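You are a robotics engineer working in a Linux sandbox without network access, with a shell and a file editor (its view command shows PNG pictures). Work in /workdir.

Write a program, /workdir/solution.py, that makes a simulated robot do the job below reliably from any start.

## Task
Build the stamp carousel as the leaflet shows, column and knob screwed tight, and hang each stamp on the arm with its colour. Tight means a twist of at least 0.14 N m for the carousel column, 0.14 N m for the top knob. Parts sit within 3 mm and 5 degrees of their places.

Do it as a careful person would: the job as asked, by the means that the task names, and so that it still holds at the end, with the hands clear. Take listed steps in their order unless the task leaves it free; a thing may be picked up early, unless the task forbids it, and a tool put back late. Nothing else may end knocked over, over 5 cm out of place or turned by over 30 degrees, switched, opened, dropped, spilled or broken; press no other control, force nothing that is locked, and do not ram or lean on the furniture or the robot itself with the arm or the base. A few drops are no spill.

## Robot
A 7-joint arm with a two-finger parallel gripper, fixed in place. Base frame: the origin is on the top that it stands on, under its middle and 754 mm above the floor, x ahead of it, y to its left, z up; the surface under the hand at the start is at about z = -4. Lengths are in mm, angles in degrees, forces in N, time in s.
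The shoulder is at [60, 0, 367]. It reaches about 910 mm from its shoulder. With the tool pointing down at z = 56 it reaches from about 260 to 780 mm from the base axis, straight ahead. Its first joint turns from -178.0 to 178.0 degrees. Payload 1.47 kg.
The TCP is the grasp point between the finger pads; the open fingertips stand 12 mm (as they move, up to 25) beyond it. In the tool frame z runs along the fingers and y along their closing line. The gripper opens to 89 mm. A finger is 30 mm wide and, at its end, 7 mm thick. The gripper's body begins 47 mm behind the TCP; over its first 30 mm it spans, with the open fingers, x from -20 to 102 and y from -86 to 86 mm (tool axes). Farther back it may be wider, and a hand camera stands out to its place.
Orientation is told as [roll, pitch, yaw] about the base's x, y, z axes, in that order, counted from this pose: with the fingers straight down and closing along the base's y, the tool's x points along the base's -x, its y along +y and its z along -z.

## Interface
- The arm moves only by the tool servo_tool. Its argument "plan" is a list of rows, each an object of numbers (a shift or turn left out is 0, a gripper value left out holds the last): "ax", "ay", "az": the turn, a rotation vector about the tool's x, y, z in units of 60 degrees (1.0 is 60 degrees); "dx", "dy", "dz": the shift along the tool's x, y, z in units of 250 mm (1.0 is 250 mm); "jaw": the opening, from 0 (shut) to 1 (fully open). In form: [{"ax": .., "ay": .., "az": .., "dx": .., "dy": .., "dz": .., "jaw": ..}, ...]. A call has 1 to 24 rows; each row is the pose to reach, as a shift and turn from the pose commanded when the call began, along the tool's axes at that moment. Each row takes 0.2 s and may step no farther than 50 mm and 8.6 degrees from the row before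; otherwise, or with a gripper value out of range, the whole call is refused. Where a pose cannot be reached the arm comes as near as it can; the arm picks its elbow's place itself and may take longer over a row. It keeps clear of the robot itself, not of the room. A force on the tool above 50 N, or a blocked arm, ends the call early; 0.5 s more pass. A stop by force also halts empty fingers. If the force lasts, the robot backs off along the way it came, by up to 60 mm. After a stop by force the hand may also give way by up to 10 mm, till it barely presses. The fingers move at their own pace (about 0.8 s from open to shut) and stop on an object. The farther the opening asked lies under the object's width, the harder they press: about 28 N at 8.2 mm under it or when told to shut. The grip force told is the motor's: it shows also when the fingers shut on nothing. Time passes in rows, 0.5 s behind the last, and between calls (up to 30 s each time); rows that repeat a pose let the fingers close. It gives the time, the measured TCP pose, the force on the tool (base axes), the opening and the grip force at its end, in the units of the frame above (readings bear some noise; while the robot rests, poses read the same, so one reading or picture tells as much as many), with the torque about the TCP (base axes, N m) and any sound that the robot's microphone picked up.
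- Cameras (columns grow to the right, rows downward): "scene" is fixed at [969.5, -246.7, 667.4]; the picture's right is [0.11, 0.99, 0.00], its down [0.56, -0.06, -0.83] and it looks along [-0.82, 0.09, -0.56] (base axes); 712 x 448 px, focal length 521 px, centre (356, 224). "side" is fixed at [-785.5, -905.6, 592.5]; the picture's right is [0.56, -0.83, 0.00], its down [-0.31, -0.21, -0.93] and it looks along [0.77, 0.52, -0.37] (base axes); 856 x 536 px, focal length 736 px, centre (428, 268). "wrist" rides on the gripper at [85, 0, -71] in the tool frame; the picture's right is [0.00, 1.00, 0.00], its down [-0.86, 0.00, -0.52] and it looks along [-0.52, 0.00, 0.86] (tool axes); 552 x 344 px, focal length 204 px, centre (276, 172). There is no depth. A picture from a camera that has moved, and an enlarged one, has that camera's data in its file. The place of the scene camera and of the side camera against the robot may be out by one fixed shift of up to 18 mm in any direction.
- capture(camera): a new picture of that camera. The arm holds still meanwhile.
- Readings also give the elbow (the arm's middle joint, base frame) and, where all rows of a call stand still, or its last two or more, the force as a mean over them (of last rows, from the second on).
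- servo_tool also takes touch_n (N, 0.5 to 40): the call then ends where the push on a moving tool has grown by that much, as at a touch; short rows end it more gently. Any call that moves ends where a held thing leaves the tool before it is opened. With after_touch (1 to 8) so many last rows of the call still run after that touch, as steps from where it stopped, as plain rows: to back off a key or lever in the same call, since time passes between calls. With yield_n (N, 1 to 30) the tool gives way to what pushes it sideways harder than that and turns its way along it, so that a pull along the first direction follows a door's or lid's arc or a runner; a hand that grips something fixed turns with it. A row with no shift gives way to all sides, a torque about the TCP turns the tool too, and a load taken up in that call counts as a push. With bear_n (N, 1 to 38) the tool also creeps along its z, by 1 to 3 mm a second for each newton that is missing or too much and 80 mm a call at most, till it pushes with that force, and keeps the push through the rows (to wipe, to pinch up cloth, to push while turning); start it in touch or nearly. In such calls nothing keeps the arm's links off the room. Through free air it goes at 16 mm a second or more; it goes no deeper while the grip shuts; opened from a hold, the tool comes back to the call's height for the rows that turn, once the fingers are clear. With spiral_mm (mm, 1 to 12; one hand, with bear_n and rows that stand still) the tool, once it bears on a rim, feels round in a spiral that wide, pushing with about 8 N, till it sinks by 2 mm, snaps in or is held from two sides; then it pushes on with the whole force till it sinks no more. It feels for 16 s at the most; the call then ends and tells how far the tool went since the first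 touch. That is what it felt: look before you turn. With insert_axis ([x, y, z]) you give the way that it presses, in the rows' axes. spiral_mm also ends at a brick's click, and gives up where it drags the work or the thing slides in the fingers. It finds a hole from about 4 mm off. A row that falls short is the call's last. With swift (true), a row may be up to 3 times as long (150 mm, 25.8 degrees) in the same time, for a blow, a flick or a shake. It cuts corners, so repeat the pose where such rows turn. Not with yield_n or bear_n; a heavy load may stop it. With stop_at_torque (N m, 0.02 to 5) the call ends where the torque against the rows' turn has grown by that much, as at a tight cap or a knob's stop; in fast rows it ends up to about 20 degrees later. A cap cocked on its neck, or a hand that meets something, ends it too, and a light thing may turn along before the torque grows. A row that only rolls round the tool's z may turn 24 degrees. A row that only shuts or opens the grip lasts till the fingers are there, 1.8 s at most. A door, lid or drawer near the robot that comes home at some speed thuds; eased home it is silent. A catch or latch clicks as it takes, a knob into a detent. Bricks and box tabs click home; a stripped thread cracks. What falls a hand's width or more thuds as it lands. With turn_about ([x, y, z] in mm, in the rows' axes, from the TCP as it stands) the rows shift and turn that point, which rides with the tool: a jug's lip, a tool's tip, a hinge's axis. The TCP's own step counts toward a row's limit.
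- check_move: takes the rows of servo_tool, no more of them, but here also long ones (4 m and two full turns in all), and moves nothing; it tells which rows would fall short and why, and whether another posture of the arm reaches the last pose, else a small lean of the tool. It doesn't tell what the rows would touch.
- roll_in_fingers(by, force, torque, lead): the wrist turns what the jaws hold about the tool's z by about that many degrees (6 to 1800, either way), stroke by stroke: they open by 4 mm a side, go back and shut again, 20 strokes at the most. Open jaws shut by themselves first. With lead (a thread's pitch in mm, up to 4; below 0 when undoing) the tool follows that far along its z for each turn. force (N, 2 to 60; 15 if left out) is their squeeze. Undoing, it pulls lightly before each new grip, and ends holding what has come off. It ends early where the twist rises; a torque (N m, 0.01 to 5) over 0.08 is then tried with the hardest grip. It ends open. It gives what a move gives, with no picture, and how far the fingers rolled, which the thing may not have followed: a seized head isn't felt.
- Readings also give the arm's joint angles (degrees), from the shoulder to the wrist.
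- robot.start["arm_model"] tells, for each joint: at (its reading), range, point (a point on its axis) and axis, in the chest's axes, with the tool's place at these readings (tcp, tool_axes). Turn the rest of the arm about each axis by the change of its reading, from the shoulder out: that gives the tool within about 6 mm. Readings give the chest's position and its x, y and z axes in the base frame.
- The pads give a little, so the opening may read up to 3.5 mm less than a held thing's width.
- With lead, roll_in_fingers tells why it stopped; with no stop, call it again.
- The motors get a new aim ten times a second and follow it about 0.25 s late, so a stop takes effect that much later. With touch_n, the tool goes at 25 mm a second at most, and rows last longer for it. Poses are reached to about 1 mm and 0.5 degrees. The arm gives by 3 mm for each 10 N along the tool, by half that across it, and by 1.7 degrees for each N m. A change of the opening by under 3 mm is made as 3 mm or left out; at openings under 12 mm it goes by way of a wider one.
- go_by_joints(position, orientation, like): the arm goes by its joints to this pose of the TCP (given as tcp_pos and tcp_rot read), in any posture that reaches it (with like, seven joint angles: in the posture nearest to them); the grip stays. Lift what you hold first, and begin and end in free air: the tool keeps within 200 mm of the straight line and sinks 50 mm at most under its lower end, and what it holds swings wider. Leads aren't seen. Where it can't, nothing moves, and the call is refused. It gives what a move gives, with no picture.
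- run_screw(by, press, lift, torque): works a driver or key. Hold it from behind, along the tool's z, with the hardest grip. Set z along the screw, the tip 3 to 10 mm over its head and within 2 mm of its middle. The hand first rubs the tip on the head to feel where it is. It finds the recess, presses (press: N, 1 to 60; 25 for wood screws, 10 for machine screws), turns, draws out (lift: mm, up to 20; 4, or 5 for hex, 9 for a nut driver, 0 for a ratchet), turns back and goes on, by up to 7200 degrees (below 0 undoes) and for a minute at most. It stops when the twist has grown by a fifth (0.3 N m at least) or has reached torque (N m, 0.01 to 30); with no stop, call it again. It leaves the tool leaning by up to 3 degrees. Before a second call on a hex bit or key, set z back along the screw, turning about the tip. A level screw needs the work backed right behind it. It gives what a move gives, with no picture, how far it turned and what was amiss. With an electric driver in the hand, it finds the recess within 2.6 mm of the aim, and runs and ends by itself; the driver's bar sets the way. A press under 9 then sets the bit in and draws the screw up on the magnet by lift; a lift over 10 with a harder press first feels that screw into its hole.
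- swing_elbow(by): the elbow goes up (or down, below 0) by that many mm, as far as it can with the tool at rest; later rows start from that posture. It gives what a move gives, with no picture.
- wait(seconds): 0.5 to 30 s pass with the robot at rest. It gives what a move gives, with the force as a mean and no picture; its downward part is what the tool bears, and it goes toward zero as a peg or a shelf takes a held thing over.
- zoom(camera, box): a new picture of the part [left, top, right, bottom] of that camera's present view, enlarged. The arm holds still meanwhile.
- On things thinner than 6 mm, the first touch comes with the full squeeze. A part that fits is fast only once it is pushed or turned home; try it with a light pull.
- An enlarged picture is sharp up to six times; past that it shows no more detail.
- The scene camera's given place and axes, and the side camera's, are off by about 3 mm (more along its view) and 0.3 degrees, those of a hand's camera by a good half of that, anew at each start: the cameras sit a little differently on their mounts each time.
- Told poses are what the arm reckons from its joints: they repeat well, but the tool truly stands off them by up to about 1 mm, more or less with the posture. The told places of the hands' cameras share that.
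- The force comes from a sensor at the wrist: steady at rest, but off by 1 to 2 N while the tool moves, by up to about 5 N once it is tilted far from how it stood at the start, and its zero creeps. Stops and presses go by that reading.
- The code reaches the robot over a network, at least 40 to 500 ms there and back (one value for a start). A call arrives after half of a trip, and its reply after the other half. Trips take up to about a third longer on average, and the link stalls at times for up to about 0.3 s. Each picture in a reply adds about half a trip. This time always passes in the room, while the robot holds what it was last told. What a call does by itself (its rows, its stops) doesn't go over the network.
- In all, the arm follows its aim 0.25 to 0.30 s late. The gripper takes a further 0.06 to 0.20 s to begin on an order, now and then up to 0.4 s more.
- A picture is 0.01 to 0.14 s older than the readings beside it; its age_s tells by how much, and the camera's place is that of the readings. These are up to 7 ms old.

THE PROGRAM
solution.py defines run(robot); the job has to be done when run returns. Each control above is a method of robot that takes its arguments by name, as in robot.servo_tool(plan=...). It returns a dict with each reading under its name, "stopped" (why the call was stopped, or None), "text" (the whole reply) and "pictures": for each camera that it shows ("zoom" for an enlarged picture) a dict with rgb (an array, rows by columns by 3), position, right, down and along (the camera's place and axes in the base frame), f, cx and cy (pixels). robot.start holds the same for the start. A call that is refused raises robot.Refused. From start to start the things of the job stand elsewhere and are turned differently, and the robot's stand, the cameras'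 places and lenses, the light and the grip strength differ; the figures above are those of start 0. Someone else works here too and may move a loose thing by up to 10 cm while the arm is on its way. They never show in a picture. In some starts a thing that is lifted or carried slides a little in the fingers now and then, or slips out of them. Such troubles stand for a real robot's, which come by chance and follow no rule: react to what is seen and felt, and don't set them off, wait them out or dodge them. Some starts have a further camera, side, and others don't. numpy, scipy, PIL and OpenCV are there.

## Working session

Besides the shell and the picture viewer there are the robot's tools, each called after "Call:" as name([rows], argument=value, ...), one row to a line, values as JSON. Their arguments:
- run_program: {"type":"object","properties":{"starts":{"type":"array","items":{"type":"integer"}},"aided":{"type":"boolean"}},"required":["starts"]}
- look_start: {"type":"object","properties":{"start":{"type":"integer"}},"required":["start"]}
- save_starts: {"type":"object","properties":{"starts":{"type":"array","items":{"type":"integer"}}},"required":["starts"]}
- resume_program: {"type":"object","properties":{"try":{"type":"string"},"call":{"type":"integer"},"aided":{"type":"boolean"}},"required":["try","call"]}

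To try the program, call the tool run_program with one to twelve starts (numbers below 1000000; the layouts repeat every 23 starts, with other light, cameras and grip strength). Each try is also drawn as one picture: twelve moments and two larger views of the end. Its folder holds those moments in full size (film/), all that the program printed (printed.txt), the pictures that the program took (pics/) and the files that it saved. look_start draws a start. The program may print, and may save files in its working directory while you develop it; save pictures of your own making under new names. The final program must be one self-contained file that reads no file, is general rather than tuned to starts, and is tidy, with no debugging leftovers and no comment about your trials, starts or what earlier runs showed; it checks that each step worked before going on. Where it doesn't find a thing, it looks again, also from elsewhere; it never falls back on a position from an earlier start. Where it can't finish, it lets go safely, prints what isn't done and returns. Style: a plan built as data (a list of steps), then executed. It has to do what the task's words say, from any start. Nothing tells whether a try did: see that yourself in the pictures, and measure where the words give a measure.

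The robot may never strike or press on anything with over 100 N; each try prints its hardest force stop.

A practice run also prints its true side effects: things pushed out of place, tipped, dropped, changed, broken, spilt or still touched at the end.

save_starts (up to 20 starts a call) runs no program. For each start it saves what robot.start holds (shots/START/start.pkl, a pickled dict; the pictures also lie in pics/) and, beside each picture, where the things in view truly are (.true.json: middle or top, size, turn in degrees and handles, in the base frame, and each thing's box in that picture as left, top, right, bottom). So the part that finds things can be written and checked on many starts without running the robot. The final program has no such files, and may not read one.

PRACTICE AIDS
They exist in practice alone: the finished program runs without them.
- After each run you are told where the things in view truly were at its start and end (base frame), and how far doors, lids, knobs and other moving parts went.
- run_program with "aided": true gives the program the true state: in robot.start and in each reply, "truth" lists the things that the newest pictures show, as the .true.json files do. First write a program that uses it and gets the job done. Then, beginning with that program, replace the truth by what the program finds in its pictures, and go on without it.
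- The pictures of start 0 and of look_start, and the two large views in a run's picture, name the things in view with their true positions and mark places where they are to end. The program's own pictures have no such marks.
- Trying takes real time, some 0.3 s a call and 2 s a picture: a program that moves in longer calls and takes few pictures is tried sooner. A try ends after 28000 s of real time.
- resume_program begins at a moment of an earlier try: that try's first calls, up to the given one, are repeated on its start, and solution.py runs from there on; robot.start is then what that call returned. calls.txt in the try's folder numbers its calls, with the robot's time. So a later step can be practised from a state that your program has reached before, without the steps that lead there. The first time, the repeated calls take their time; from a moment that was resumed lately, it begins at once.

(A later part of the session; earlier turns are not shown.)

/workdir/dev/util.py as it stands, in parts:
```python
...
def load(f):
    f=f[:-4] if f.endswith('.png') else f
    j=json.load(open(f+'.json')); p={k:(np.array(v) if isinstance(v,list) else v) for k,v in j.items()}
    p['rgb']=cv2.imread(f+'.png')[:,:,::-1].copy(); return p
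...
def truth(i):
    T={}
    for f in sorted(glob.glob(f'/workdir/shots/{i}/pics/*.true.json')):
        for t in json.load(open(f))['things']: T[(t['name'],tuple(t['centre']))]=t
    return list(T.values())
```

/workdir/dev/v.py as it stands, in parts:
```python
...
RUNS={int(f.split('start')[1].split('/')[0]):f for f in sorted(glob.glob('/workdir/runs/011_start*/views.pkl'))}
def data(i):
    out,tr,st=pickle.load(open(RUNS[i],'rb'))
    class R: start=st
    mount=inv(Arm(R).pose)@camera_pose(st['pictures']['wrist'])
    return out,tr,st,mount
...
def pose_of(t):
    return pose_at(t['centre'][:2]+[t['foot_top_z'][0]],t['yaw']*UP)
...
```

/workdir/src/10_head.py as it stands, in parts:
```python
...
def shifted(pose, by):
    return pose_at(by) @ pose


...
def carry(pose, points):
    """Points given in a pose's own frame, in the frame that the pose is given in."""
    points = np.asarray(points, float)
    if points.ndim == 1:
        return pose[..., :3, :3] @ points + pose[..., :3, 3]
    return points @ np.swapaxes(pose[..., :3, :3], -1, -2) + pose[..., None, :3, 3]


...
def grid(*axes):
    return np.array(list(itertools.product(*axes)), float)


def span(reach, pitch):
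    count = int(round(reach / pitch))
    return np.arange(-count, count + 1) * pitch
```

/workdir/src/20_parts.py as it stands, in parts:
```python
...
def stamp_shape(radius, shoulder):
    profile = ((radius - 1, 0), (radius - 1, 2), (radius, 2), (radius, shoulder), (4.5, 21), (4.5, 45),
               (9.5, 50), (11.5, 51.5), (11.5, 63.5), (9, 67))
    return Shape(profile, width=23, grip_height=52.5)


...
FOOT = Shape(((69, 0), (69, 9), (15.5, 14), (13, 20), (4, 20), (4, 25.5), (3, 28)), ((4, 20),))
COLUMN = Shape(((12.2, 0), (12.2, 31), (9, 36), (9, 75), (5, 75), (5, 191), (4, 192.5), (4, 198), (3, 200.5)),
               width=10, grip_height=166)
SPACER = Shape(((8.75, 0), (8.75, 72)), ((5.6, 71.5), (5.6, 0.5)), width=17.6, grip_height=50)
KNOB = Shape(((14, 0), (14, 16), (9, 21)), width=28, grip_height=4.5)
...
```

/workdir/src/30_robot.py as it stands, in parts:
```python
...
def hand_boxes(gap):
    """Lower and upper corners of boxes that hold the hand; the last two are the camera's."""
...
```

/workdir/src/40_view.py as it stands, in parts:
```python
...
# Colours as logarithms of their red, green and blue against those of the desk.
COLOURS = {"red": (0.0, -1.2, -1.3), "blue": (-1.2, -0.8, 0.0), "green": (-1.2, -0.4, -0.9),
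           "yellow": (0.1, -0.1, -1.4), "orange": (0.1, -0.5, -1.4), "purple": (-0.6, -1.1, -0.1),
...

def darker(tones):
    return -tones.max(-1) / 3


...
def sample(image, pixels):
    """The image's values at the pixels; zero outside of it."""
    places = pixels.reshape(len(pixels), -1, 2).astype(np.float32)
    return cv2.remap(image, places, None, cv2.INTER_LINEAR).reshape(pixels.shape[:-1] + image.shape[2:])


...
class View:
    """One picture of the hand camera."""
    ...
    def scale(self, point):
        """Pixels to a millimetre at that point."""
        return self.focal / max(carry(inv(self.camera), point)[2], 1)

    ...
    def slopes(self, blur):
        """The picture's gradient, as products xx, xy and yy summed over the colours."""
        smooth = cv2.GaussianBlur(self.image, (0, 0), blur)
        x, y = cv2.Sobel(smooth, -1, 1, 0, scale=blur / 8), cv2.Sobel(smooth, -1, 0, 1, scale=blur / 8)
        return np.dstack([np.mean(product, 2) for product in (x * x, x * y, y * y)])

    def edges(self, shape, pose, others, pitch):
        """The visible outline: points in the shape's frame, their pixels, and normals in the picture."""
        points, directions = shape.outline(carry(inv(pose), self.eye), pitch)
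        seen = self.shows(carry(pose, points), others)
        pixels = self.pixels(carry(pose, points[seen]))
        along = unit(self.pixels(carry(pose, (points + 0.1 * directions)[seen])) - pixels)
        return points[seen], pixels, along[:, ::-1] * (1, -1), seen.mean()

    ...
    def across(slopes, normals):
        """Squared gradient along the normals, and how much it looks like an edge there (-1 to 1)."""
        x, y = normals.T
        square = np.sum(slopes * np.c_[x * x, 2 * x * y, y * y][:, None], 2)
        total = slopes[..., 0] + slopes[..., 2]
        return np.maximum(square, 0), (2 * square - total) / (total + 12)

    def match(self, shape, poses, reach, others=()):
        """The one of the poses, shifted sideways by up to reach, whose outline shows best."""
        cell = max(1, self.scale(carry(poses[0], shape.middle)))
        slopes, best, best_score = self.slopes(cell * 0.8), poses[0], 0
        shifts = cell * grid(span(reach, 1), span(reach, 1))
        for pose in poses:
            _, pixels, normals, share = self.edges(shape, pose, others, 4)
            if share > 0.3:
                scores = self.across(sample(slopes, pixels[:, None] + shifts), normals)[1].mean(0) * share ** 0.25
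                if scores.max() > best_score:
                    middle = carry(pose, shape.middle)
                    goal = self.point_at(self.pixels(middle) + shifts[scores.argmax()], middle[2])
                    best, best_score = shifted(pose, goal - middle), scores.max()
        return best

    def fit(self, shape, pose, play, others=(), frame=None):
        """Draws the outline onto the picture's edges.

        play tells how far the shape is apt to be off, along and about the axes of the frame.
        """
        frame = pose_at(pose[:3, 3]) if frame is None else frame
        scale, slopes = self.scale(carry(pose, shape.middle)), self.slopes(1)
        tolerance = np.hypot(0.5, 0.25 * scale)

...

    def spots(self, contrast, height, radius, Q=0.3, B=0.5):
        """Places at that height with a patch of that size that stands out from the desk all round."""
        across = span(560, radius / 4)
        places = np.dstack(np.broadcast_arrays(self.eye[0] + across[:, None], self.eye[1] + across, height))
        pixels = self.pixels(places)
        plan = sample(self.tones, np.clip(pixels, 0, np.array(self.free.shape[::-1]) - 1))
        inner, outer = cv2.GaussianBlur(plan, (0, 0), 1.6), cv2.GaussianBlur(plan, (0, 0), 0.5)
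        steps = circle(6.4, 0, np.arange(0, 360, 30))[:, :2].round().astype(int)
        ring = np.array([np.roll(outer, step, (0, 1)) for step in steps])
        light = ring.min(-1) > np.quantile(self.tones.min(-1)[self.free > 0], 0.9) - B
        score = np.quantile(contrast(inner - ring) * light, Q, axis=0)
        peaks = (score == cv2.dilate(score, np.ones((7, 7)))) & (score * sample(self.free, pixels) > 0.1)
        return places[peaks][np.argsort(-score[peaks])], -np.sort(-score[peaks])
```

```bash
cd /workdir && ls dev runs && wc -l dev/*.py && cat dev/exp6.py && cat dev/t6.py && cat dev/sheet.py && python -c "
import sys; sys.path.insert(0,'dev')
from util import *
for t in truth(0): print(t)
"
```

```text
dev:
a.png
b.png
base0.py
cal.pkl
col.pkl
exp1.py
exp2.py
exp3.py
exp4.py
exp5.py
exp6.py
kin0.py
scene_0.png
scene_12.png
sheet.py
side_0.png
side_12.png
t1.py
t10.py
t2.py
t3.py
t4.py
t5.py
t6.py
t7.py
t8.py
t9.py
t_cal.py
util.py
v.py
wrist_0.png
wrist_12.png

runs:
003_start5
004_start7
005_start5
006_start7
007_start7
008_start7
009_start7
010_start0
010_start10
010_start11
010_start14
010_start17
010_start22
010_start4
010_start5
010_start8
010_start9
011_start0
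011_start1
011_start12
011_start14
011_start2
011_start3
011_start4
011_start5
011_start6
011_start7
011_start8
011_start9
012_start12
012_start2
012_start3
012_start5
012_start8
   37 dev/base0.py
   51 dev/exp1.py
   25 dev/exp2.py
   47 dev/exp3.py
   12 dev/exp4.py
   37 dev/exp5.py
   24 dev/exp6.py
   26 dev/kin0.py
   13 dev/sheet.py
   11 dev/t1.py
   18 dev/t10.py
   18 dev/t2.py
   27 dev/t3.py
   14 dev/t4.py
   19 dev/t5.py
   25 dev/t6.py
    9 dev/t7.py
   22 dev/t8.py
   11 dev/t9.py
   26 dev/t_cal.py
   37 dev/util.py
   28 dev/v.py
  537 total
def run(robot):
    import pickle
    arm=Arm(robot); ch=Chain(robot.start); L=open('log.txt','w'); pics=[]; res=[]
    def fingers():
        for box in ([100,165,260,295],[292,165,452,295],[120,150,432,344]):
            pics.append((arm.gap,robot.zoom(camera='wrist',box=box)['pictures']['zoom']))
    fingers()
    arm.follow([raised(arm.pose,420-arm.pose[2,3])])
    T=shifted(hand_axes(-60,-20),ch.shoulder*(1,1,0)+circle(420,440,-60)); arm.take_posture(T,ch.solve(T[None],0)[0][0])
    fingers()
    rng=np.random.default_rng(int(robot.start['pictures']['wrist']['rgb'].sum()))
    for k in range(70):
        az,r,z,sw=rng.uniform(-110,15),rng.uniform(170,300),rng.uniform(260,480),rng.uniform(-70,70)
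        T0=shifted(hand_axes(az,0),ch.shoulder*(1,1,0)+circle(380,420,az)); q0,c=ch.solve(T0[None],sw)
        T=shifted(hand_axes(az,rng.uniform(-25,10)),ch.shoulder*(1,1,0)+circle(r,z,az)); q,c=ch.solve(T[None],sw)
        if apart(ch.forward(q)[0][0],T)[0]>1: continue
        for TT,qq in ((T0,q0),(T,q)):
            before=arm.joints; t0=arm.reading['time']
            try:
                arm.reading=robot.go_by_joints(position=TT[:3,3].tolist(),orientation=Rotation.from_matrix(TT[:3,:3]@ZERO_ORIENTATION).as_euler('xyz',degrees=True).tolist(),like=qq[0].tolist())
                res.append((TT,qq[0],before,arm.joints,arm.reading['time']-t0,arm.reading['text']))
            except robot.Refused as e:
                res.append((TT,qq[0],before,None,0,str(e)))
    pickle.dump((pics,res),open('views.pkl','wb'))
from v import *
import collections
CAL=pickle.load(open('cal.pkl','rb')); H=hand_boxes(88.8)[:9]; rng=np.random.default_rng(0)
S=collections.defaultdict(list); COL=[]; bad=[]
NAMES={v:k for k,v in SHAPES.items()}
for i in sorted(RUNS):
    out,tr,st,mount=data(i)
    for o in out:
        if o[0]!='zoom' or shape_of(o[3]) is None: continue
        t=o[3]; sh=shape_of(t); P=pose_of(t); v=View(o[2],CAL.get(i,np.eye(4)),mount,H)
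        share=v.edges(sh,P,(),3)[3]
        if share<.7: continue
        G=pose_at(P[:3,3]+np.r_[rng.uniform(-8,8,2),0]); t0=time.time()
        def find(sh):
            c=G@spin(np.arange(0,90,3.) if sh.seat else np.zeros(1))
            return v.fit(sh,v.match(sh,c,12),np.array([3,3,3,.3,.3,3]))
        s=find(sh); dt=time.time()-t0
        alt={LARGE_STAMP:SMALL_STAMP,SMALL_STAMP:LARGE_STAMP,LARGE_WHEEL:KNOB,SMALL_WHEEL:KNOB,KNOB:SMALL_STAMP,SPACER:COLUMN,COLUMN:SPACER}.get(sh)
        qa=find(alt).quality if alt else 0
        e=norm((s.pose-P)[:2,3]); S[NAMES[sh]].append((s.quality,qa,s.quality-qa,e,(s.pose-P)[2,3],abs((yaw_of(s.pose)-t['yaw']+45)%90-45) if sh.seat else 0,dt))
        if e>5 or s.quality<.6 or qa>s.quality: bad.append((draw(v,sh,s.pose,s,up=2,crop=25),f'{i} {s.quality:.2f} {qa:.2f} {e:.0f}'))
        if 'stamp' in t['name'] or sh.seat: COL.append((i,t,s.pose,o[2]))
for k,a in S.items(): a=np.array(a); print(k,len(a)); print(np.percentile(a,[0,10,50,100],axis=0))
pickle.dump(COL,open('col.pkl','wb'))
print(len(bad)); sheet([cv2.resize(b[0],None,fx=300/max(b[0].shape),fy=300/max(b[0].shape)) for b in bad[:30]],'a.png',6,None,[b[1] for b in bad[:30]])
import sys, cv2, numpy as np
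def sheet(files, out, cols=3, w=None, labels=None):
    ims=[cv2.imread(f) if isinstance(f,str) else f for f in files]
    if w: ims=[cv2.resize(i,(w,int(i.shape[0]*w/i.shape[1])),interpolation=cv2.INTER_AREA if w<i.shape[1] else cv2.INTER_CUBIC) for i in ims]
    H=max(i.shape[0] for i in ims); W=max(i.shape[1] for i in ims)
    rows=(len(ims)+cols-1)//cols
    S=np.zeros((rows*H,cols*W,3),np.uint8)
    for k,i in enumerate(ims):
        r,c=divmod(k,cols); S[r*H:r*H+i.shape[0],c*W:c*W+i.shape[1]]=i
        if labels: cv2.putText(S,str(labels[k]),(c*W+4,r*H+18),0,0.6,(0,255,255),2)
    cv2.imwrite(out,S)
if __name__=='__main__':
    sheet(sys.argv[4:],sys.argv[1],int(sys.argv[2]),int(sys.argv[3]) or None,[f.split('/')[-1][:-4] for f in sys.argv[4:]])
{'name': 'carousel foot', 'centre': [224.0, -161.0, 10.0], 'size': [138.0, 138.0, 28.0], 'yaw': -98.0, 'tilt': 0, 'foot_top_z': [-4.0, 24.0], 'box': [383, 0, 511, 93]}
{'name': 'spacer tube', 'centre': [260.0, 200.0, 44.0], 'size': [18.0, 17.0, 72.0], 'yaw': -95.0, 'tilt': 0, 'foot_top_z': [8.0, 80.0]}
{'name': 'round stamp', 'centre': [124.0, -357.0, 30.0], 'size': [36.0, 36.0, 67.0], 'yaw': -137.0, 'tilt': 0, 'foot_top_z': [-4.0, 63.0]}
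{'name': 'round stamp', 'centre': [133.0, -474.0, 30.0], 'size': [36.0, 36.0, 67.0], 'yaw': 133.0, 'tilt': 0, 'foot_top_z': [-4.0, 63.0]}
{'name': 'round stamp', 'centre': [238.0, -593.0, 30.0], 'size': [36.0, 36.0, 67.0], 'yaw': 47.0, 'tilt': 0, 'foot_top_z': [-4.0, 63.0], 'box': [43, 29, 115, 63]}
{'name': 'round stamp', 'centre': [283.0, -504.0, 30.0], 'size': [36.0, 36.0, 67.0], 'yaw': -113.0, 'tilt': 0, 'foot_top_z': [-4.0, 63.0], 'box': [146, 70, 191, 102]}
{'name': 'large wheel', 'centre': [262.0, 36.0, 7.0], 'size': [160.0, 160.0, 22.0], 'yaw': -75.0, 'tilt': 0, 'foot_top_z': [-4.0, 18.0], 'box': [505, 68, 552, 125]}
{'name': 'round stamp', 'centre': [33.0, -534.0, 30.0], 'size': [24.0, 24.0, 67.0], 'yaw': -173.0, 'tilt': 0, 'foot_top_z': [-4.0, 63.0]}
{'name': 'round stamp', 'centre': [361.0, -194.0, 30.0], 'size': [24.0, 24.0, 67.0], 'yaw': 158.0, 'tilt': 0, 'foot_top_z': [-4.0, 63.0], 'box': [381, 129, 414, 160]}
{'name': 'round stamp', 'centre': [170.0, -625.0, 30.0], 'size': [24.0, 24.0, 67.0], 'yaw': 112.0, 'tilt': 0, 'foot_top_z': [-4.0, 63.0]}
{'name': 'round stamp', 'centre': [340.0, -238.0, 30.0], 'size': [24.0, 24.0, 67.0], 'yaw': -110.0, 'tilt': 0, 'foot_top_z': [-4.0, 63.0], 'box': [351, 116, 385, 146]}
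{'name': 'small wheel', 'centre': [315.0, -386.0, 7.0], 'size': [112.0, 112.0, 22.0], 'yaw': -90.0, 'tilt': 0, 'foot_top_z': [-4.0, 18.0], 'box': [224, 65, 301, 143]}
{'name': 'carousel column', 'centre': [200.0, 206.0, 109.0], 'size': [25.0, 25.0, 200.0], 'yaw': -95.0, 'tilt': 0, 'foot_top_z': [8.0, 209.0]}
{'name': 'top knob', 'centre': [304.0, 281.0, 7.0], 'size': [28.0, 28.0, 21.0], 'yaw': -103.0, 'tilt': 0, 'foot_top_z': [-4.0, 17.0]}
{'name': 'neighbouring cable flap', 'centre': [486.0, -438.0, 36.0], 'handles': [[485.0, -438.0, 74.0]], 'moves': 'turns', 'axis': [0.17, 0.99, 0.0], 'pivot': [485.0, -438.0, -5.0], 'now': 89.4, 'shut_open': [0.0, 105.0], 'box': [87, 180, 353, 245]}
```

View /workdir/start0/pics/000_scene.png

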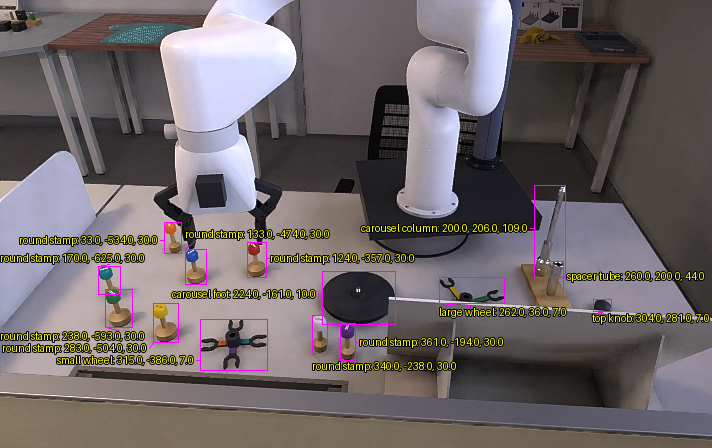

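```bash
cd /workdir && cat dev/base0.py dev/exp3.py dev/exp4.py; python - <<'E'
import pickle
s=pickle.load(open('/workdir/shots/0/start.pkl','rb'))
print({k:v for k,v in s.items() if k not in('pictures','text')})
E
```

```text
import numpy as np, time, pickle
from scipy.spatial.transform import Rotation as Rot
R0=np.diag([-1.,1,-1])
def RofRPY(r): return Rot.from_euler('xyz',r,degrees=True).as_matrix()@R0
def RPY(R): return Rot.from_matrix(R@R0).as_euler('xyz',degrees=True)
def proj(p, P):
    d=np.array(P,float)-p['position']
    z=d@p['along']
    return np.array([p['cx']+p['f']*(d@p['right'])/z, p['cy']+p['f']*(d@p['down'])/z]), z
class A:
    def __init__(s,robot): s.r=robot; s.last=robot.start; s.cams=dict(robot.start['pictures'])
    @property
    def p(s): return np.array(s.last['tcp_pos'])
    @property
    def R(s): return RofRPY(s.last['tcp_rot'])
    def rows(s,p,R,step=40,n=None):
        d=s.R.T@(np.array(p)-s.p); w=Rot.from_matrix(s.R.T@R).as_rotvec(degrees=True)
        n=n or int(max(1,np.ceil(np.linalg.norm(d)/step),np.ceil(np.linalg.norm(w)/8.4)))
        return [dict(zip(('dx','dy','dz','ax','ay','az'),map(float,np.r_[d/250,w/60]*k/n))) for k in range(1,n+1)]
    def go(s,p,R=None,jaw=None,step=40,**kw):
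        R=s.R if R is None else R
        while True:
            rows=s.rows(p,R,step)
            if jaw is not None:
                for r in rows: r['jaw']=jaw
            s.last=s.r.servo_tool(plan=rows[:24],**kw)
            if len(rows)<=24 or s.last['stopped']: return s.last
    def jaw(s,j):
        s.last=s.r.servo_tool(plan=[{'jaw':j}]); return s.last
    def zoom(s,cam,P,w):
        if cam=='wrist' or cam not in s.cams: s.cams[cam]=s.r.capture(camera=cam)['pictures'][cam]
        p=s.cams[cam]
        H,W=p['rgb'].shape[:2]
        c,z=proj(p,P); h=w*p['f']/z/2
        return s.r.zoom(camera=cam,box=[max(0,int(c[0]-h)),max(0,int(c[1]-h*.626)),min(W,int(c[0]+h)),int(min(H,c[1]+h*.626))])
    def brief(s,tag=''):
        l=s.last; print(tag,l['time'],l['tcp_pos'],l['tcp_rot'],'F',l['force'],'T',l['ft_torque'],'gap',l['finger_gap'],l['gripper_force'],l['joint angles'],l['stopped'])
def run(robot):
    a=A(robot); K=Kin(robot.start); L=open('log.txt','w')
    def P(*x): print(*x,file=L,flush=True)
    def B(tag):
        l=a.last; known=('stopped','text','time','tcp_pos','tcp_rot','force','ft_torque','finger_gap','gripper_force','joint angles','elbow','chest position','chest axes','pictures','truth')
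        P(tag,l['time'],l['tcp_pos'],'F',l['force'],'T',l['ft_torque'],'gap',l['finger_gap'],l['gripper_force'],(l['stopped'] or '')[:30],l.get('heard',''))
    T0=robot.start['truth']
    def tr(n): return [t for t in T0 if n in t['name']]
    def now(n):
        r=robot.capture(camera='scene'); P('   truth',[(t['name'][-6:],t['centre'],t['yaw'],t['tilt']) for t in r['truth'] if any(x in t['name'] for x in n)])
    def gj(p,R,j3=0):
        p=np.array(p,float); q,e=K.ik(p,R,j3)
        a.last=robot.go_by_joints(position=list(map(float,p)),orientation=list(map(float,RPY(R))),like=list(map(float,q)))
    def fine(p,R=None,**k):
        a.go(p,R,**k); a.go(p,R)
    z0=tr('foot')[0]['foot_top_z'][0]; F=np.array(tr('foot')[0]['centre'][:2]+[z0]); Z=np.array([0,0,1.])
    def xy(t): return np.array(t['centre'][:2]+[z0])
    def az(p): return np.degrees(np.arctan2(p[1],p[0]-60))
    def S(plan,**k): a.last=robot.servo_tool(plan=plan,**k)
    def turn(by,step=20,lead=0,**k):
        n=int(np.ceil(abs(by)/step)); S([{'az':by/60*i/n,'dz':lead*by/360/250*i/n} for i in range(1,n+1)],**k)
    a.jaw(.5); a.go(F+330*Z)
    w=tr('large')[0]; c=xy(w); h=w['yaw']+90*round((az(c)-w['yaw'])/90); R=toolR(h,30)
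    gj(c+330*Z,toolR(h,-20)); a.zoom('wrist',c,300); a.go(c+150*Z,toolR(h,-10));a.zoom('wrist',c+toolR(h)[:,0]*60,100)
    off=9.5*Z-R@[-2,0,24.5]
    a.go(c+off+100*Z,R); fine(c+off,R); B('at wheel'); a.jaw(0); B('grip'); now(['large'])
    a.go(c+off+260*Z,R); R=toolR(az(F),30); off=9.5*Z-R@[-2,0,24.5]; gj(F+off+280*Z,R); fine(F+off+228*Z,R); B('over'); now(['large','column']); robot.capture(camera='wrist')
    a.go(F+off+85*Z,R,step=8,touch_n=6); B('down'); now(['large','column']); a.zoom('side',F+150*Z,400)
    a.jaw(.45); a.go(a.p+toolR(az(F))[:,0]*50+30*Z); a.go(a.p+200*Z,toolR(az(F))); now(['large','column','foot'])
    s=tr('stamp')[0]; c=xy(s); R=toolR(az(c)); gj(c+300*Z,R); a.go(c+150*Z); a.zoom('wrist',c+33*Z,140); fine(c+75*Z,R); a.jaw(0); B('grip stamp')
    a.go(c+300*Z); a.zoom('wrist',a.p-40*Z,140); R=toolR(az(F)); u=R[:,0]; gj(F+u*105+300*Z,R); fine(F+u*105+137*Z,R); robot.capture(camera='wrist')
    a.go(F+u*68+137*Z,R,step=4,touch_n=3); B('in'); a.zoom('side',F+100*Z+u*40,200)
    a.go(F+u*68+120*Z,R,step=1,touch_n=1.5); B('down'); a.zoom('side',F+100*Z+u*40,200); a.jaw(.45); a.go(a.p+200*Z); now(['large','column']); P([t for t in a.last['truth'] if 'stamp' in t['name']][0])
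    for n,zg,zb,zt in (('spacer',88,12,116),('small',31,0,188),('knob',28,0,212)):
        c=xy(tr(n)[0]); h=az(c)
        if n=='small': h=tr(n)[0]['yaw']+90*round((az(c)-tr(n)[0]['yaw'])/90)
        R=toolR(h); gj(c+340*Z,R); a.go(c+(zg+80)*Z); a.zoom('wrist',c+(zg-20)*Z,180); fine(c+zg*Z,R); a.jaw(0); B('grip '+n); a.go(c+(zg+30)*Z,step=10); a.go(c+360*Z); a.zoom('wrist',a.p-30*Z,140)
        R=toolR(az(F)); gj(F+360*Z,R); fine(F+(228+zg-zb)*Z,R); a.zoom('wrist',F+220*Z,100); a.go(F+(zt-6+zg-zb)*Z,R,step=4 if n!='knob' else 1,touch_n=4); B('down'); now([n,'column'])
        if n=='knob':
            turn(150,8,1.25,stop_at_torque=0.08); B('first'); now(['knob','foot'])
            for k in range(8):
                a.jaw(.45); turn(-300,24); a.jaw(0); turn(300,20,1.25,stop_at_torque=0.08); B('stroke'); now(['knob','foot'])
                if a.last['stopped']: break
            a.jaw(.45); turn(-60,24); a.jaw(0); S([{'dz':5/250}]*3); B('press')
            turn(48,2,stop_at_torque=0.25); B('tight'); now(['knob','column','foot','wheel']); S([{'dz':-5/250}]*3)
        a.jaw(.5); a.go(F+340*Z)
    a.zoom('side',F+120*Z,450); a.zoom('side',F+200*Z,200); a.zoom('wrist',F+200*Z,240)
def run(robot):
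    import pickle
    arm=Arm(robot); ch=Chain(robot.start); L=open('log.txt','w'); out=[]
    arm.follow([raised(arm.pose,420-arm.pose[2,3])])
    for az in (-120,-80,-40,0,40,80):
        T=shifted(hand_axes(az,-38),ch.shoulder*(1,1,0)+circle(300,420,az))
        q,c=ch.solve(T[None],0)
        ok=arm.take_posture(T,q[0]); print(az,q.round(),c,ok,arm.joints,arm.reading['time'],file=L)
        out.append((arm.pose,robot.capture(camera='wrist')['pictures']['wrist']))
        out.append((arm.pose,robot.zoom(camera='wrist',box=[138,0,414,172])['pictures']['zoom']))
        out.append((arm.pose,robot.zoom(camera='wrist',box=[138,120,414,292])['pictures']['zoom']))
    pickle.dump(out,open('views.pkl','wb'))
{'stopped': None, 'time': 0.0, 'tcp_pos': [327.5, -366.4, 233.8], 'tcp_rot': [0.0, -0.1, -0.1], 'force': [0.0, 0.0, 0.0], 'ft_torque': [0.0, 0.0, 0.0], 'finger_gap': 88.8, 'gripper_force': 0.1, 'joint angles': [-51.6, 4.0, -2.3, 128.6, 0.3, 47.4, 126.0], 'elbow': [104.0, -59.1, 656.1], 'chest position': [0.1, 0.1, 367.0], 'chest axes': [[1.0, -0.0001, 0.0], [0.0001, 1.0, 0.0], [0.0, 0.0, 1.0]], 'arm_model': {'at': [-51.6, 4.04, -2.3, 128.58, 0.33, 47.38, 125.98], 'range': [[-175.0, 175.0], [-116.0, 118.0], [-175.0, 175.0], [-3.0, 181.0], [-175.0, 175.0], [-95.0, 178.0], [-175.0, 175.0]], 'point': [[60.0, 0.0, 0.0], [60.0, 0.0, 0.0], [72.8, -16.2, 292.3], [103.7, -58.5, 288.6], [282.7, -304.9, 113.7], [282.7, -304.9, 113.7], [327.3, -366.4, 16.7]], 'axis': [[0.0, 0.0, 1.0], [0.7837, 0.6211, 0.0], [0.0438, -0.0553, 0.9975], [0.808, 0.5892, -0.0028], [0.432, -0.5958, -0.6771], [0.8103, 0.586, 0.0014], [0.0012, 0.0007, -1.0]], 'slides': [False, False, False, False, False, False, False], 'tcp': [327.5, -366.3, -133.1], 'tool_axes': [[-1.0, 0.0019, -0.0012], [0.0019, 1.0, 0.0007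], [0.0012, 0.0007, -1.0]]}}
```

```bash
cd /workdir && python dev/sheet.py dev/a.png 3 520 runs/009_start7/pics/097_zoom.png runs/009_start7/pics/129_zoom.png runs/009_start7/pics/154_zoom.png runs/009_start7/pics/176_zoom.png runs/009_start7/pics/198_zoom.png runs/009_start7/pics/256_*.png; ls runs/009_start7/pics | grep png | tr '\n' ' '
```

```text
093_wrist.png 094_zoom.png 096_wrist.png 097_zoom.png 103_scene.png 109_scene.png 110_wrist.png 112_scene.png 113_side.png 114_zoom.png 118_scene.png 121_wrist.png 122_zoom.png 128_wrist.png 129_zoom.png 134_wrist.png 136_zoom.png 138_zoom.png 142_scene.png 145_wrist.png 146_zoom.png 153_wrist.png 154_zoom.png 158_wrist.png 159_zoom.png 162_scene.png 167_wrist.png 168_zoom.png 175_wrist.png 176_zoom.png 180_wrist.png 181_zoom.png 184_scene.png 189_wrist.png 190_zoom.png 197_wrist.png 198_zoom.png 202_wrist.png 203_zoom.png 206_scene.png 208_scene.png 213_scene.png 218_scene.png 223_scene.png 228_scene.png 233_scene.png 238_scene.png 243_scene.png 249_scene.png 253_zoom.png 254_zoom.png 255_wrist.png 256_zoom.png 
```

View /workdir/dev/a.png

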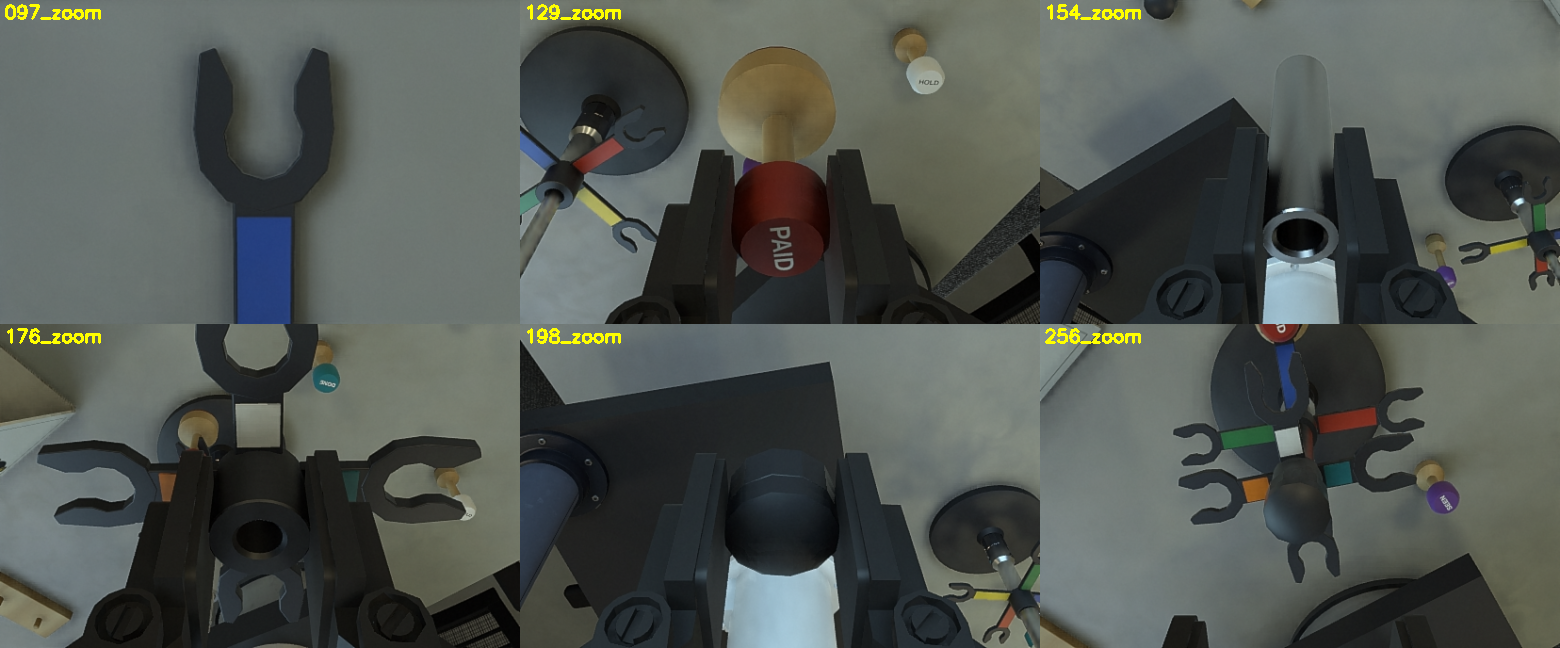

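```bash
cd /workdir && cat dev/exp5.py dev/t8.py dev/t10.py; cd dev; python - <<'E'
from v import *
out,tr,st,mount=data(0)
print([(o[0],o[2]['rgb'].shape[:2],round(o[2]['f']/203.9,2)) for o in out])
pics,res=pickle.load(open('/workdir/runs/012_start2/views.pkl','rb'))
print([(p['rgb'].shape,p['f']/203.9) for g,p in pics])
E
```

```text
def run(robot):
    import pickle
    arm=Arm(robot); ch=Chain(robot.start); L=open('log.txt','w'); out=[]; TR={}
    def note(r):
        for t in r['truth']: TR[(t['name'],round(t['centre'][0]/3),round(t['centre'][1]/3))]=t
    note(robot.start)
    def proj(p,P):
        d=np.array(P,float)-p['position']; z=d@p['along']
        return np.array([p['cx']+p['f']*(d@p['right'])/z, p['cy']+p['f']*(d@p['down'])/z]), z
    def zoom(p,P,size):
        c,z=proj(p,P); h=max(29,size*p['f']/z/2); w=h*552/344
        if z<0 or not(10<c[0]<542 and 10<c[1]<300): return None
        h=min(h,172); w=min(w,276)
        c=np.clip(c,(w,h),(552-w,344-h))
        return robot.zoom(camera='wrist',box=[int(c[0]-w),int(c[1]-h),int(c[0]+w),int(c[1]+h)])['pictures']['zoom']
    arm.follow([raised(arm.pose,420-arm.pose[2,3])])
    for az in (-105,-70,-35,0,35,70):
        T=shifted(hand_axes(az,-20),ch.shoulder*(1,1,0)+circle(420,440,az))
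        q,c=ch.solve(T[None],0)
        ok=arm.take_posture(T,q[0]); print(az,q.round(),c,ok,arm.joints,arm.reading['time'],file=L)
        r=robot.capture(camera='wrist'); note(r); p=r['pictures']['wrist']
        out.append(('wide',arm.pose,p,None))
        for t in r['truth']:
            if 'size' in t and abs(wrapped(bearing(np.array(t['centre'])-ch.shoulder)-az))<36:
                z=zoom(p,t['centre'],max(t['size'])+50)
                if z: out.append(('zoom',arm.pose,z,t))
    foot=[t for t in TR.values() if 'foot' in t['name']][0]; F=np.array(foot['centre'],float); az=bearing(F-ch.shoulder)
    rad=max(230,norm((F-ch.shoulder)[:2]))
    for k,h in enumerate((450,310,200,130)):
        T=shifted(hand_axes(az+135*(-1)**k,0),ch.shoulder*(1,1,0)+circle(rad,h,az))
        if k==0: print(arm.take_posture(T,ch.solve(T[None],0)[0][0]),file=L)
        else: print(arm.follow([T]),file=L)
        for j in range(4):
            if j: arm.roll(90*(-1)**k)
            p=robot.capture(camera='wrist')['pictures']['wrist']
            out.append(('cal',arm.pose,zoom(p,F,170),foot)); print(h,arm.joints,file=L)
    pickle.dump((out,list(TR.values()),robot.start),open('views.pkl','wb'))
from v import *
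CAL=pickle.load(open('cal.pkl','rb')); H=hand_boxes(88.8)[:9]; M={i:data(i)[3] for i in RUNS}
COL=pickle.load(open('col.pkl','rb')); im=np.full((800,1600,3),255,np.uint8); import collections; D=collections.defaultdict(list)
def put(c,x0,big,rgb):
    a=(c[0]-c[1])/2**.5; b=(c[0]+c[1]-2*c[2])/6**.5
    cv2.circle(im,(int(x0+400+a*280),int(450-b*280)),5 if big else 3,tuple(int(min(255,150*np.exp(x))) for x in c[::-1]),1 if big else -1)
for i,t,P,pic in COL:
    v=View(pic,CAL.get(i,np.eye(4)),M[i],H); sh=shape_of(t)
    desk=v.tone_at(P[:3,3]+circle(sh.radius+12 if not sh.seat else sh.seat*.6,0,np.arange(0,360,10)))
    if sh.seat:
        P=P@spin(90*round((t['yaw']-yaw_of(P))/90))
        for k,n in enumerate(ARM_COLOURS[t['name']]):
            pts=grid(np.linspace(15,sh.seat-16,6),(-2,0,2),[4.2]); pts=carry(spin(90*k),pts); pts=pts[~sh.hides(pts,carry(inv(P),v.eye),1)]
            c=v.tone_at(carry(P,pts)) if len(pts) else None
            if c is not None: put(c-desk,800,sh.seat>50,0); D[n].append(c-desk)
    else:
        pts=sh.cloud[sh.cloud[:,2]>51]*(.8,.8,1)
        c=v.tone_at(carry(P,pts))
        if c is not None: put(c-desk,0,sh.radius>15,0)
for x in (400,1200): cv2.drawMarker(im,(x,450),(0,0,0))
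cv2.imwrite('a.png',im)
for n,a in D.items(): print(n,np.median(a,0),np.std(a,0))
from v import *
CAL=pickle.load(open('cal.pkl','rb')); H=hand_boxes(88.8)[:9]; ims=[]; sp=[]
for i in sorted(RUNS):
    out,tr,st,mount=data(i)
    for o in out:
        if o[0]!='zoom' or shape_of(o[3]) not in (COLUMN,SPACER): continue
        t=o[3]; sh=shape_of(t); P=pose_of(t); v=View(o[2],CAL.get(i,np.eye(4)),mount,H)
        d=(P[:3,3]-v.eye)*(1,1,0)
        if v.edges(sh,P,(),3)[3]<.9 or norm(d)<265: continue
        s=v.fit(sh,v.match(sh,[P],3),np.array([3,3,1,.3,.3,3])); d=unit(d); r=np.cross(d,UP)
        zs=np.arange(sh.height+12,-25,-1/4); xs=np.arange(-20,20,1/4)
        G=s.pose[:3,3]+xs[None,:,None]*r+zs[:,None,None]*UP
        im=sample(v.image,v.pixels(G)); im=(im*200/np.percentile(im,90)).clip(0,255).astype(np.uint8)[:,:,::-1].copy()
        for p in v.edges(sh,s.pose,(),3)[1]:
            ray=v.camera[:3,:3]@np.r_[(p-v.centre)/v.focal,1]; X=v.eye+ray*((s.pose[:3,3]-v.eye)@d)/(ray@d)-s.pose[:3,3]
            cv2.circle(im,(int((X@r+20)*4),int((sh.height+12-X[2])*4)),1,(0,0,255),-1)
        (ims if sh is COLUMN else sp).append(im)
sheet(ims[:7]+sp[:4],'a.png',11)Traceback (most recent call last):
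  File "<stdin>", line 3, in <module>
TypeError: 'NoneType' object is not subscriptable
```

```bash
cd /workdir && python - <<'E'
import re
p='src/20_parts.py'; s=open(p).read()
s=s.replace('''(4, 192.5), (4, 198), (3, 200.5)),
               width=10, grip_height=166)''','''(4, 192.5), (4, 198), (3, 200.5)),
               ((12.2, 31), (9, 75), (3, 200.5)), width=10, grip_height=166)''')
s=s.replace("((5.6, 71.5), (5.6, 0.5)), width=17.6","((8.75, 72), (5.6, 71.5)), width=17.6")
s=s.replace("grip_height=52.5","grip_height=53.5")
open(p,'w').write(s)
p='src/40_view.py'; s=open(p).read()
a=s.index('COLOURS = {'); b=s.index('def darker')
s=s[:a]+'''COLOURS = {"red": (0.0, -0.92, -0.9), "blue": (-0.95, -0.52, 0.06), "green": (-0.92, -0.25, -0.72),
           "yellow": (0.24, 0.08, -1.01), "orange": (0.27, -0.29, -0.9), "purple": (-0.35, -0.63, 0.0),
           "teal": (-1.09, -0.24, -0.15), "white": (0.26, 0.32, 0.34)}


'''+s[b:]
a=s.index('    def match('); b=s.index('    def fit(')
s=s[:a]+'''    def match(self, shape, poses, shifts, others=()):
        """The one of the poses, moved by one of the shifts, whose outline shows best."""
        blur = 0.8 * max(1, self.scale(carry(poses[0], shape.middle)))
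        slopes, best, best_score = self.slopes(blur), poses[0], 0
        for pose in poses:
            points, _, normals, share = self.edges(shape, pose, others, 4)
            if share > 0.3:
                pixels = self.pixels(carry(pose, points)[:, None] + shifts)
                scores = self.across(sample(slopes, pixels), normals)[1].mean(0) * share ** 0.25
                if scores.max() > best_score:
                    best, best_score = shifted(pose, shifts[scores.argmax()]), scores.max()
        return best

'''+s[b:]
s=s.replace("return np.dstack([np.mean(product, 2) for product in (x * x, x * y, y * y)])","return np.dstack([np.mean(product, 2) * self.free for product in (x * x, x * y, y * y)])")
s=s.replace("def spots(self, contrast, height, radius, Q=0.3, B=0.5):","def spots(self, contrast, height, radius):").replace("0.9) - B","0.9) - 0.7").replace("* light, Q, axis","* light, 0.35, axis").replace(", -np.sort(-score[peaks])","")
open(p,'w').write(s)
p='src/10_head.py'; s=open(p).read()
s=s.rstrip('\n')+'''


def sideways(reach, pitch=1):
    return grid(span(reach, pitch), span(reach, pitch), [0])


'''
open(p,'w').write(s)
E
cd dev; cat > t11.py <<'E'
from v import *
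H=hand_boxes(88.8)[:9]; R={}
for i in sorted(RUNS):
    out,tr,st,mount=data(i)
    CAL=pickle.load(open('cal.pkl','rb'))
    if i not in CAL: continue
    row=[]
    for k,o in enumerate([o for o in out if o[0]=='cal']):
        if o[2] is None: continue
        v=View(o[2],CAL[i],mount,H); P=pose_of(o[3])
        s=v.fit(FOOT,v.match(FOOT,[P],sideways(4)),np.array([3,3,5,.3,.3,3]))
        if s.quality>.6 and v.edges(FOOT,P,(),3)[3]>.7: R.setdefault(k//4,[]).append((s.pose-P)[:3,3])
    if i==0: print([(o[2]['rgb'].shape[:2],round(o[2]['f']/203.9,2)) for o in out if o[2]][:8])
for k,a in R.items(): print(k,len(a),np.mean(a,0),np.std(a,0))
pics,res=pickle.load(open('/workdir/runs/012_start2/views.pkl','rb'))
print([(p['rgb'].shape,p['f']/203.9) for g,p in pics])
E
python t11.py
```

```text
[((344, 552), 1.0), ((344, 552), 5.93), ((344, 552), 5.93), ((344, 552), 5.93), ((344, 552), 5.93), ((344, 552), 5.87), ((344, 552), 1.0), ((344, 552), 5.06)]
1 48 [0.01 0.25 0.48] [0.91 0.72 1.6 ]
2 48 [-0.02  0.23  0.61] [0.8  0.58 1.55]
3 48 [0.01 0.16 0.7 ] [0.72 0.5  1.54]
0 29 [0.19 0.14 0.82] [1.08 0.93 1.79]
[((344, 552, 3), 2.6463952918097107), ((344, 552, 3), 2.6463952918097107), ((344, 552, 3), 1.769494850416871), ((344, 552, 3), 2.6463952918097107), ((344, 552, 3), 2.6463952918097107), ((344, 552, 3), 1.769494850416871)]
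```

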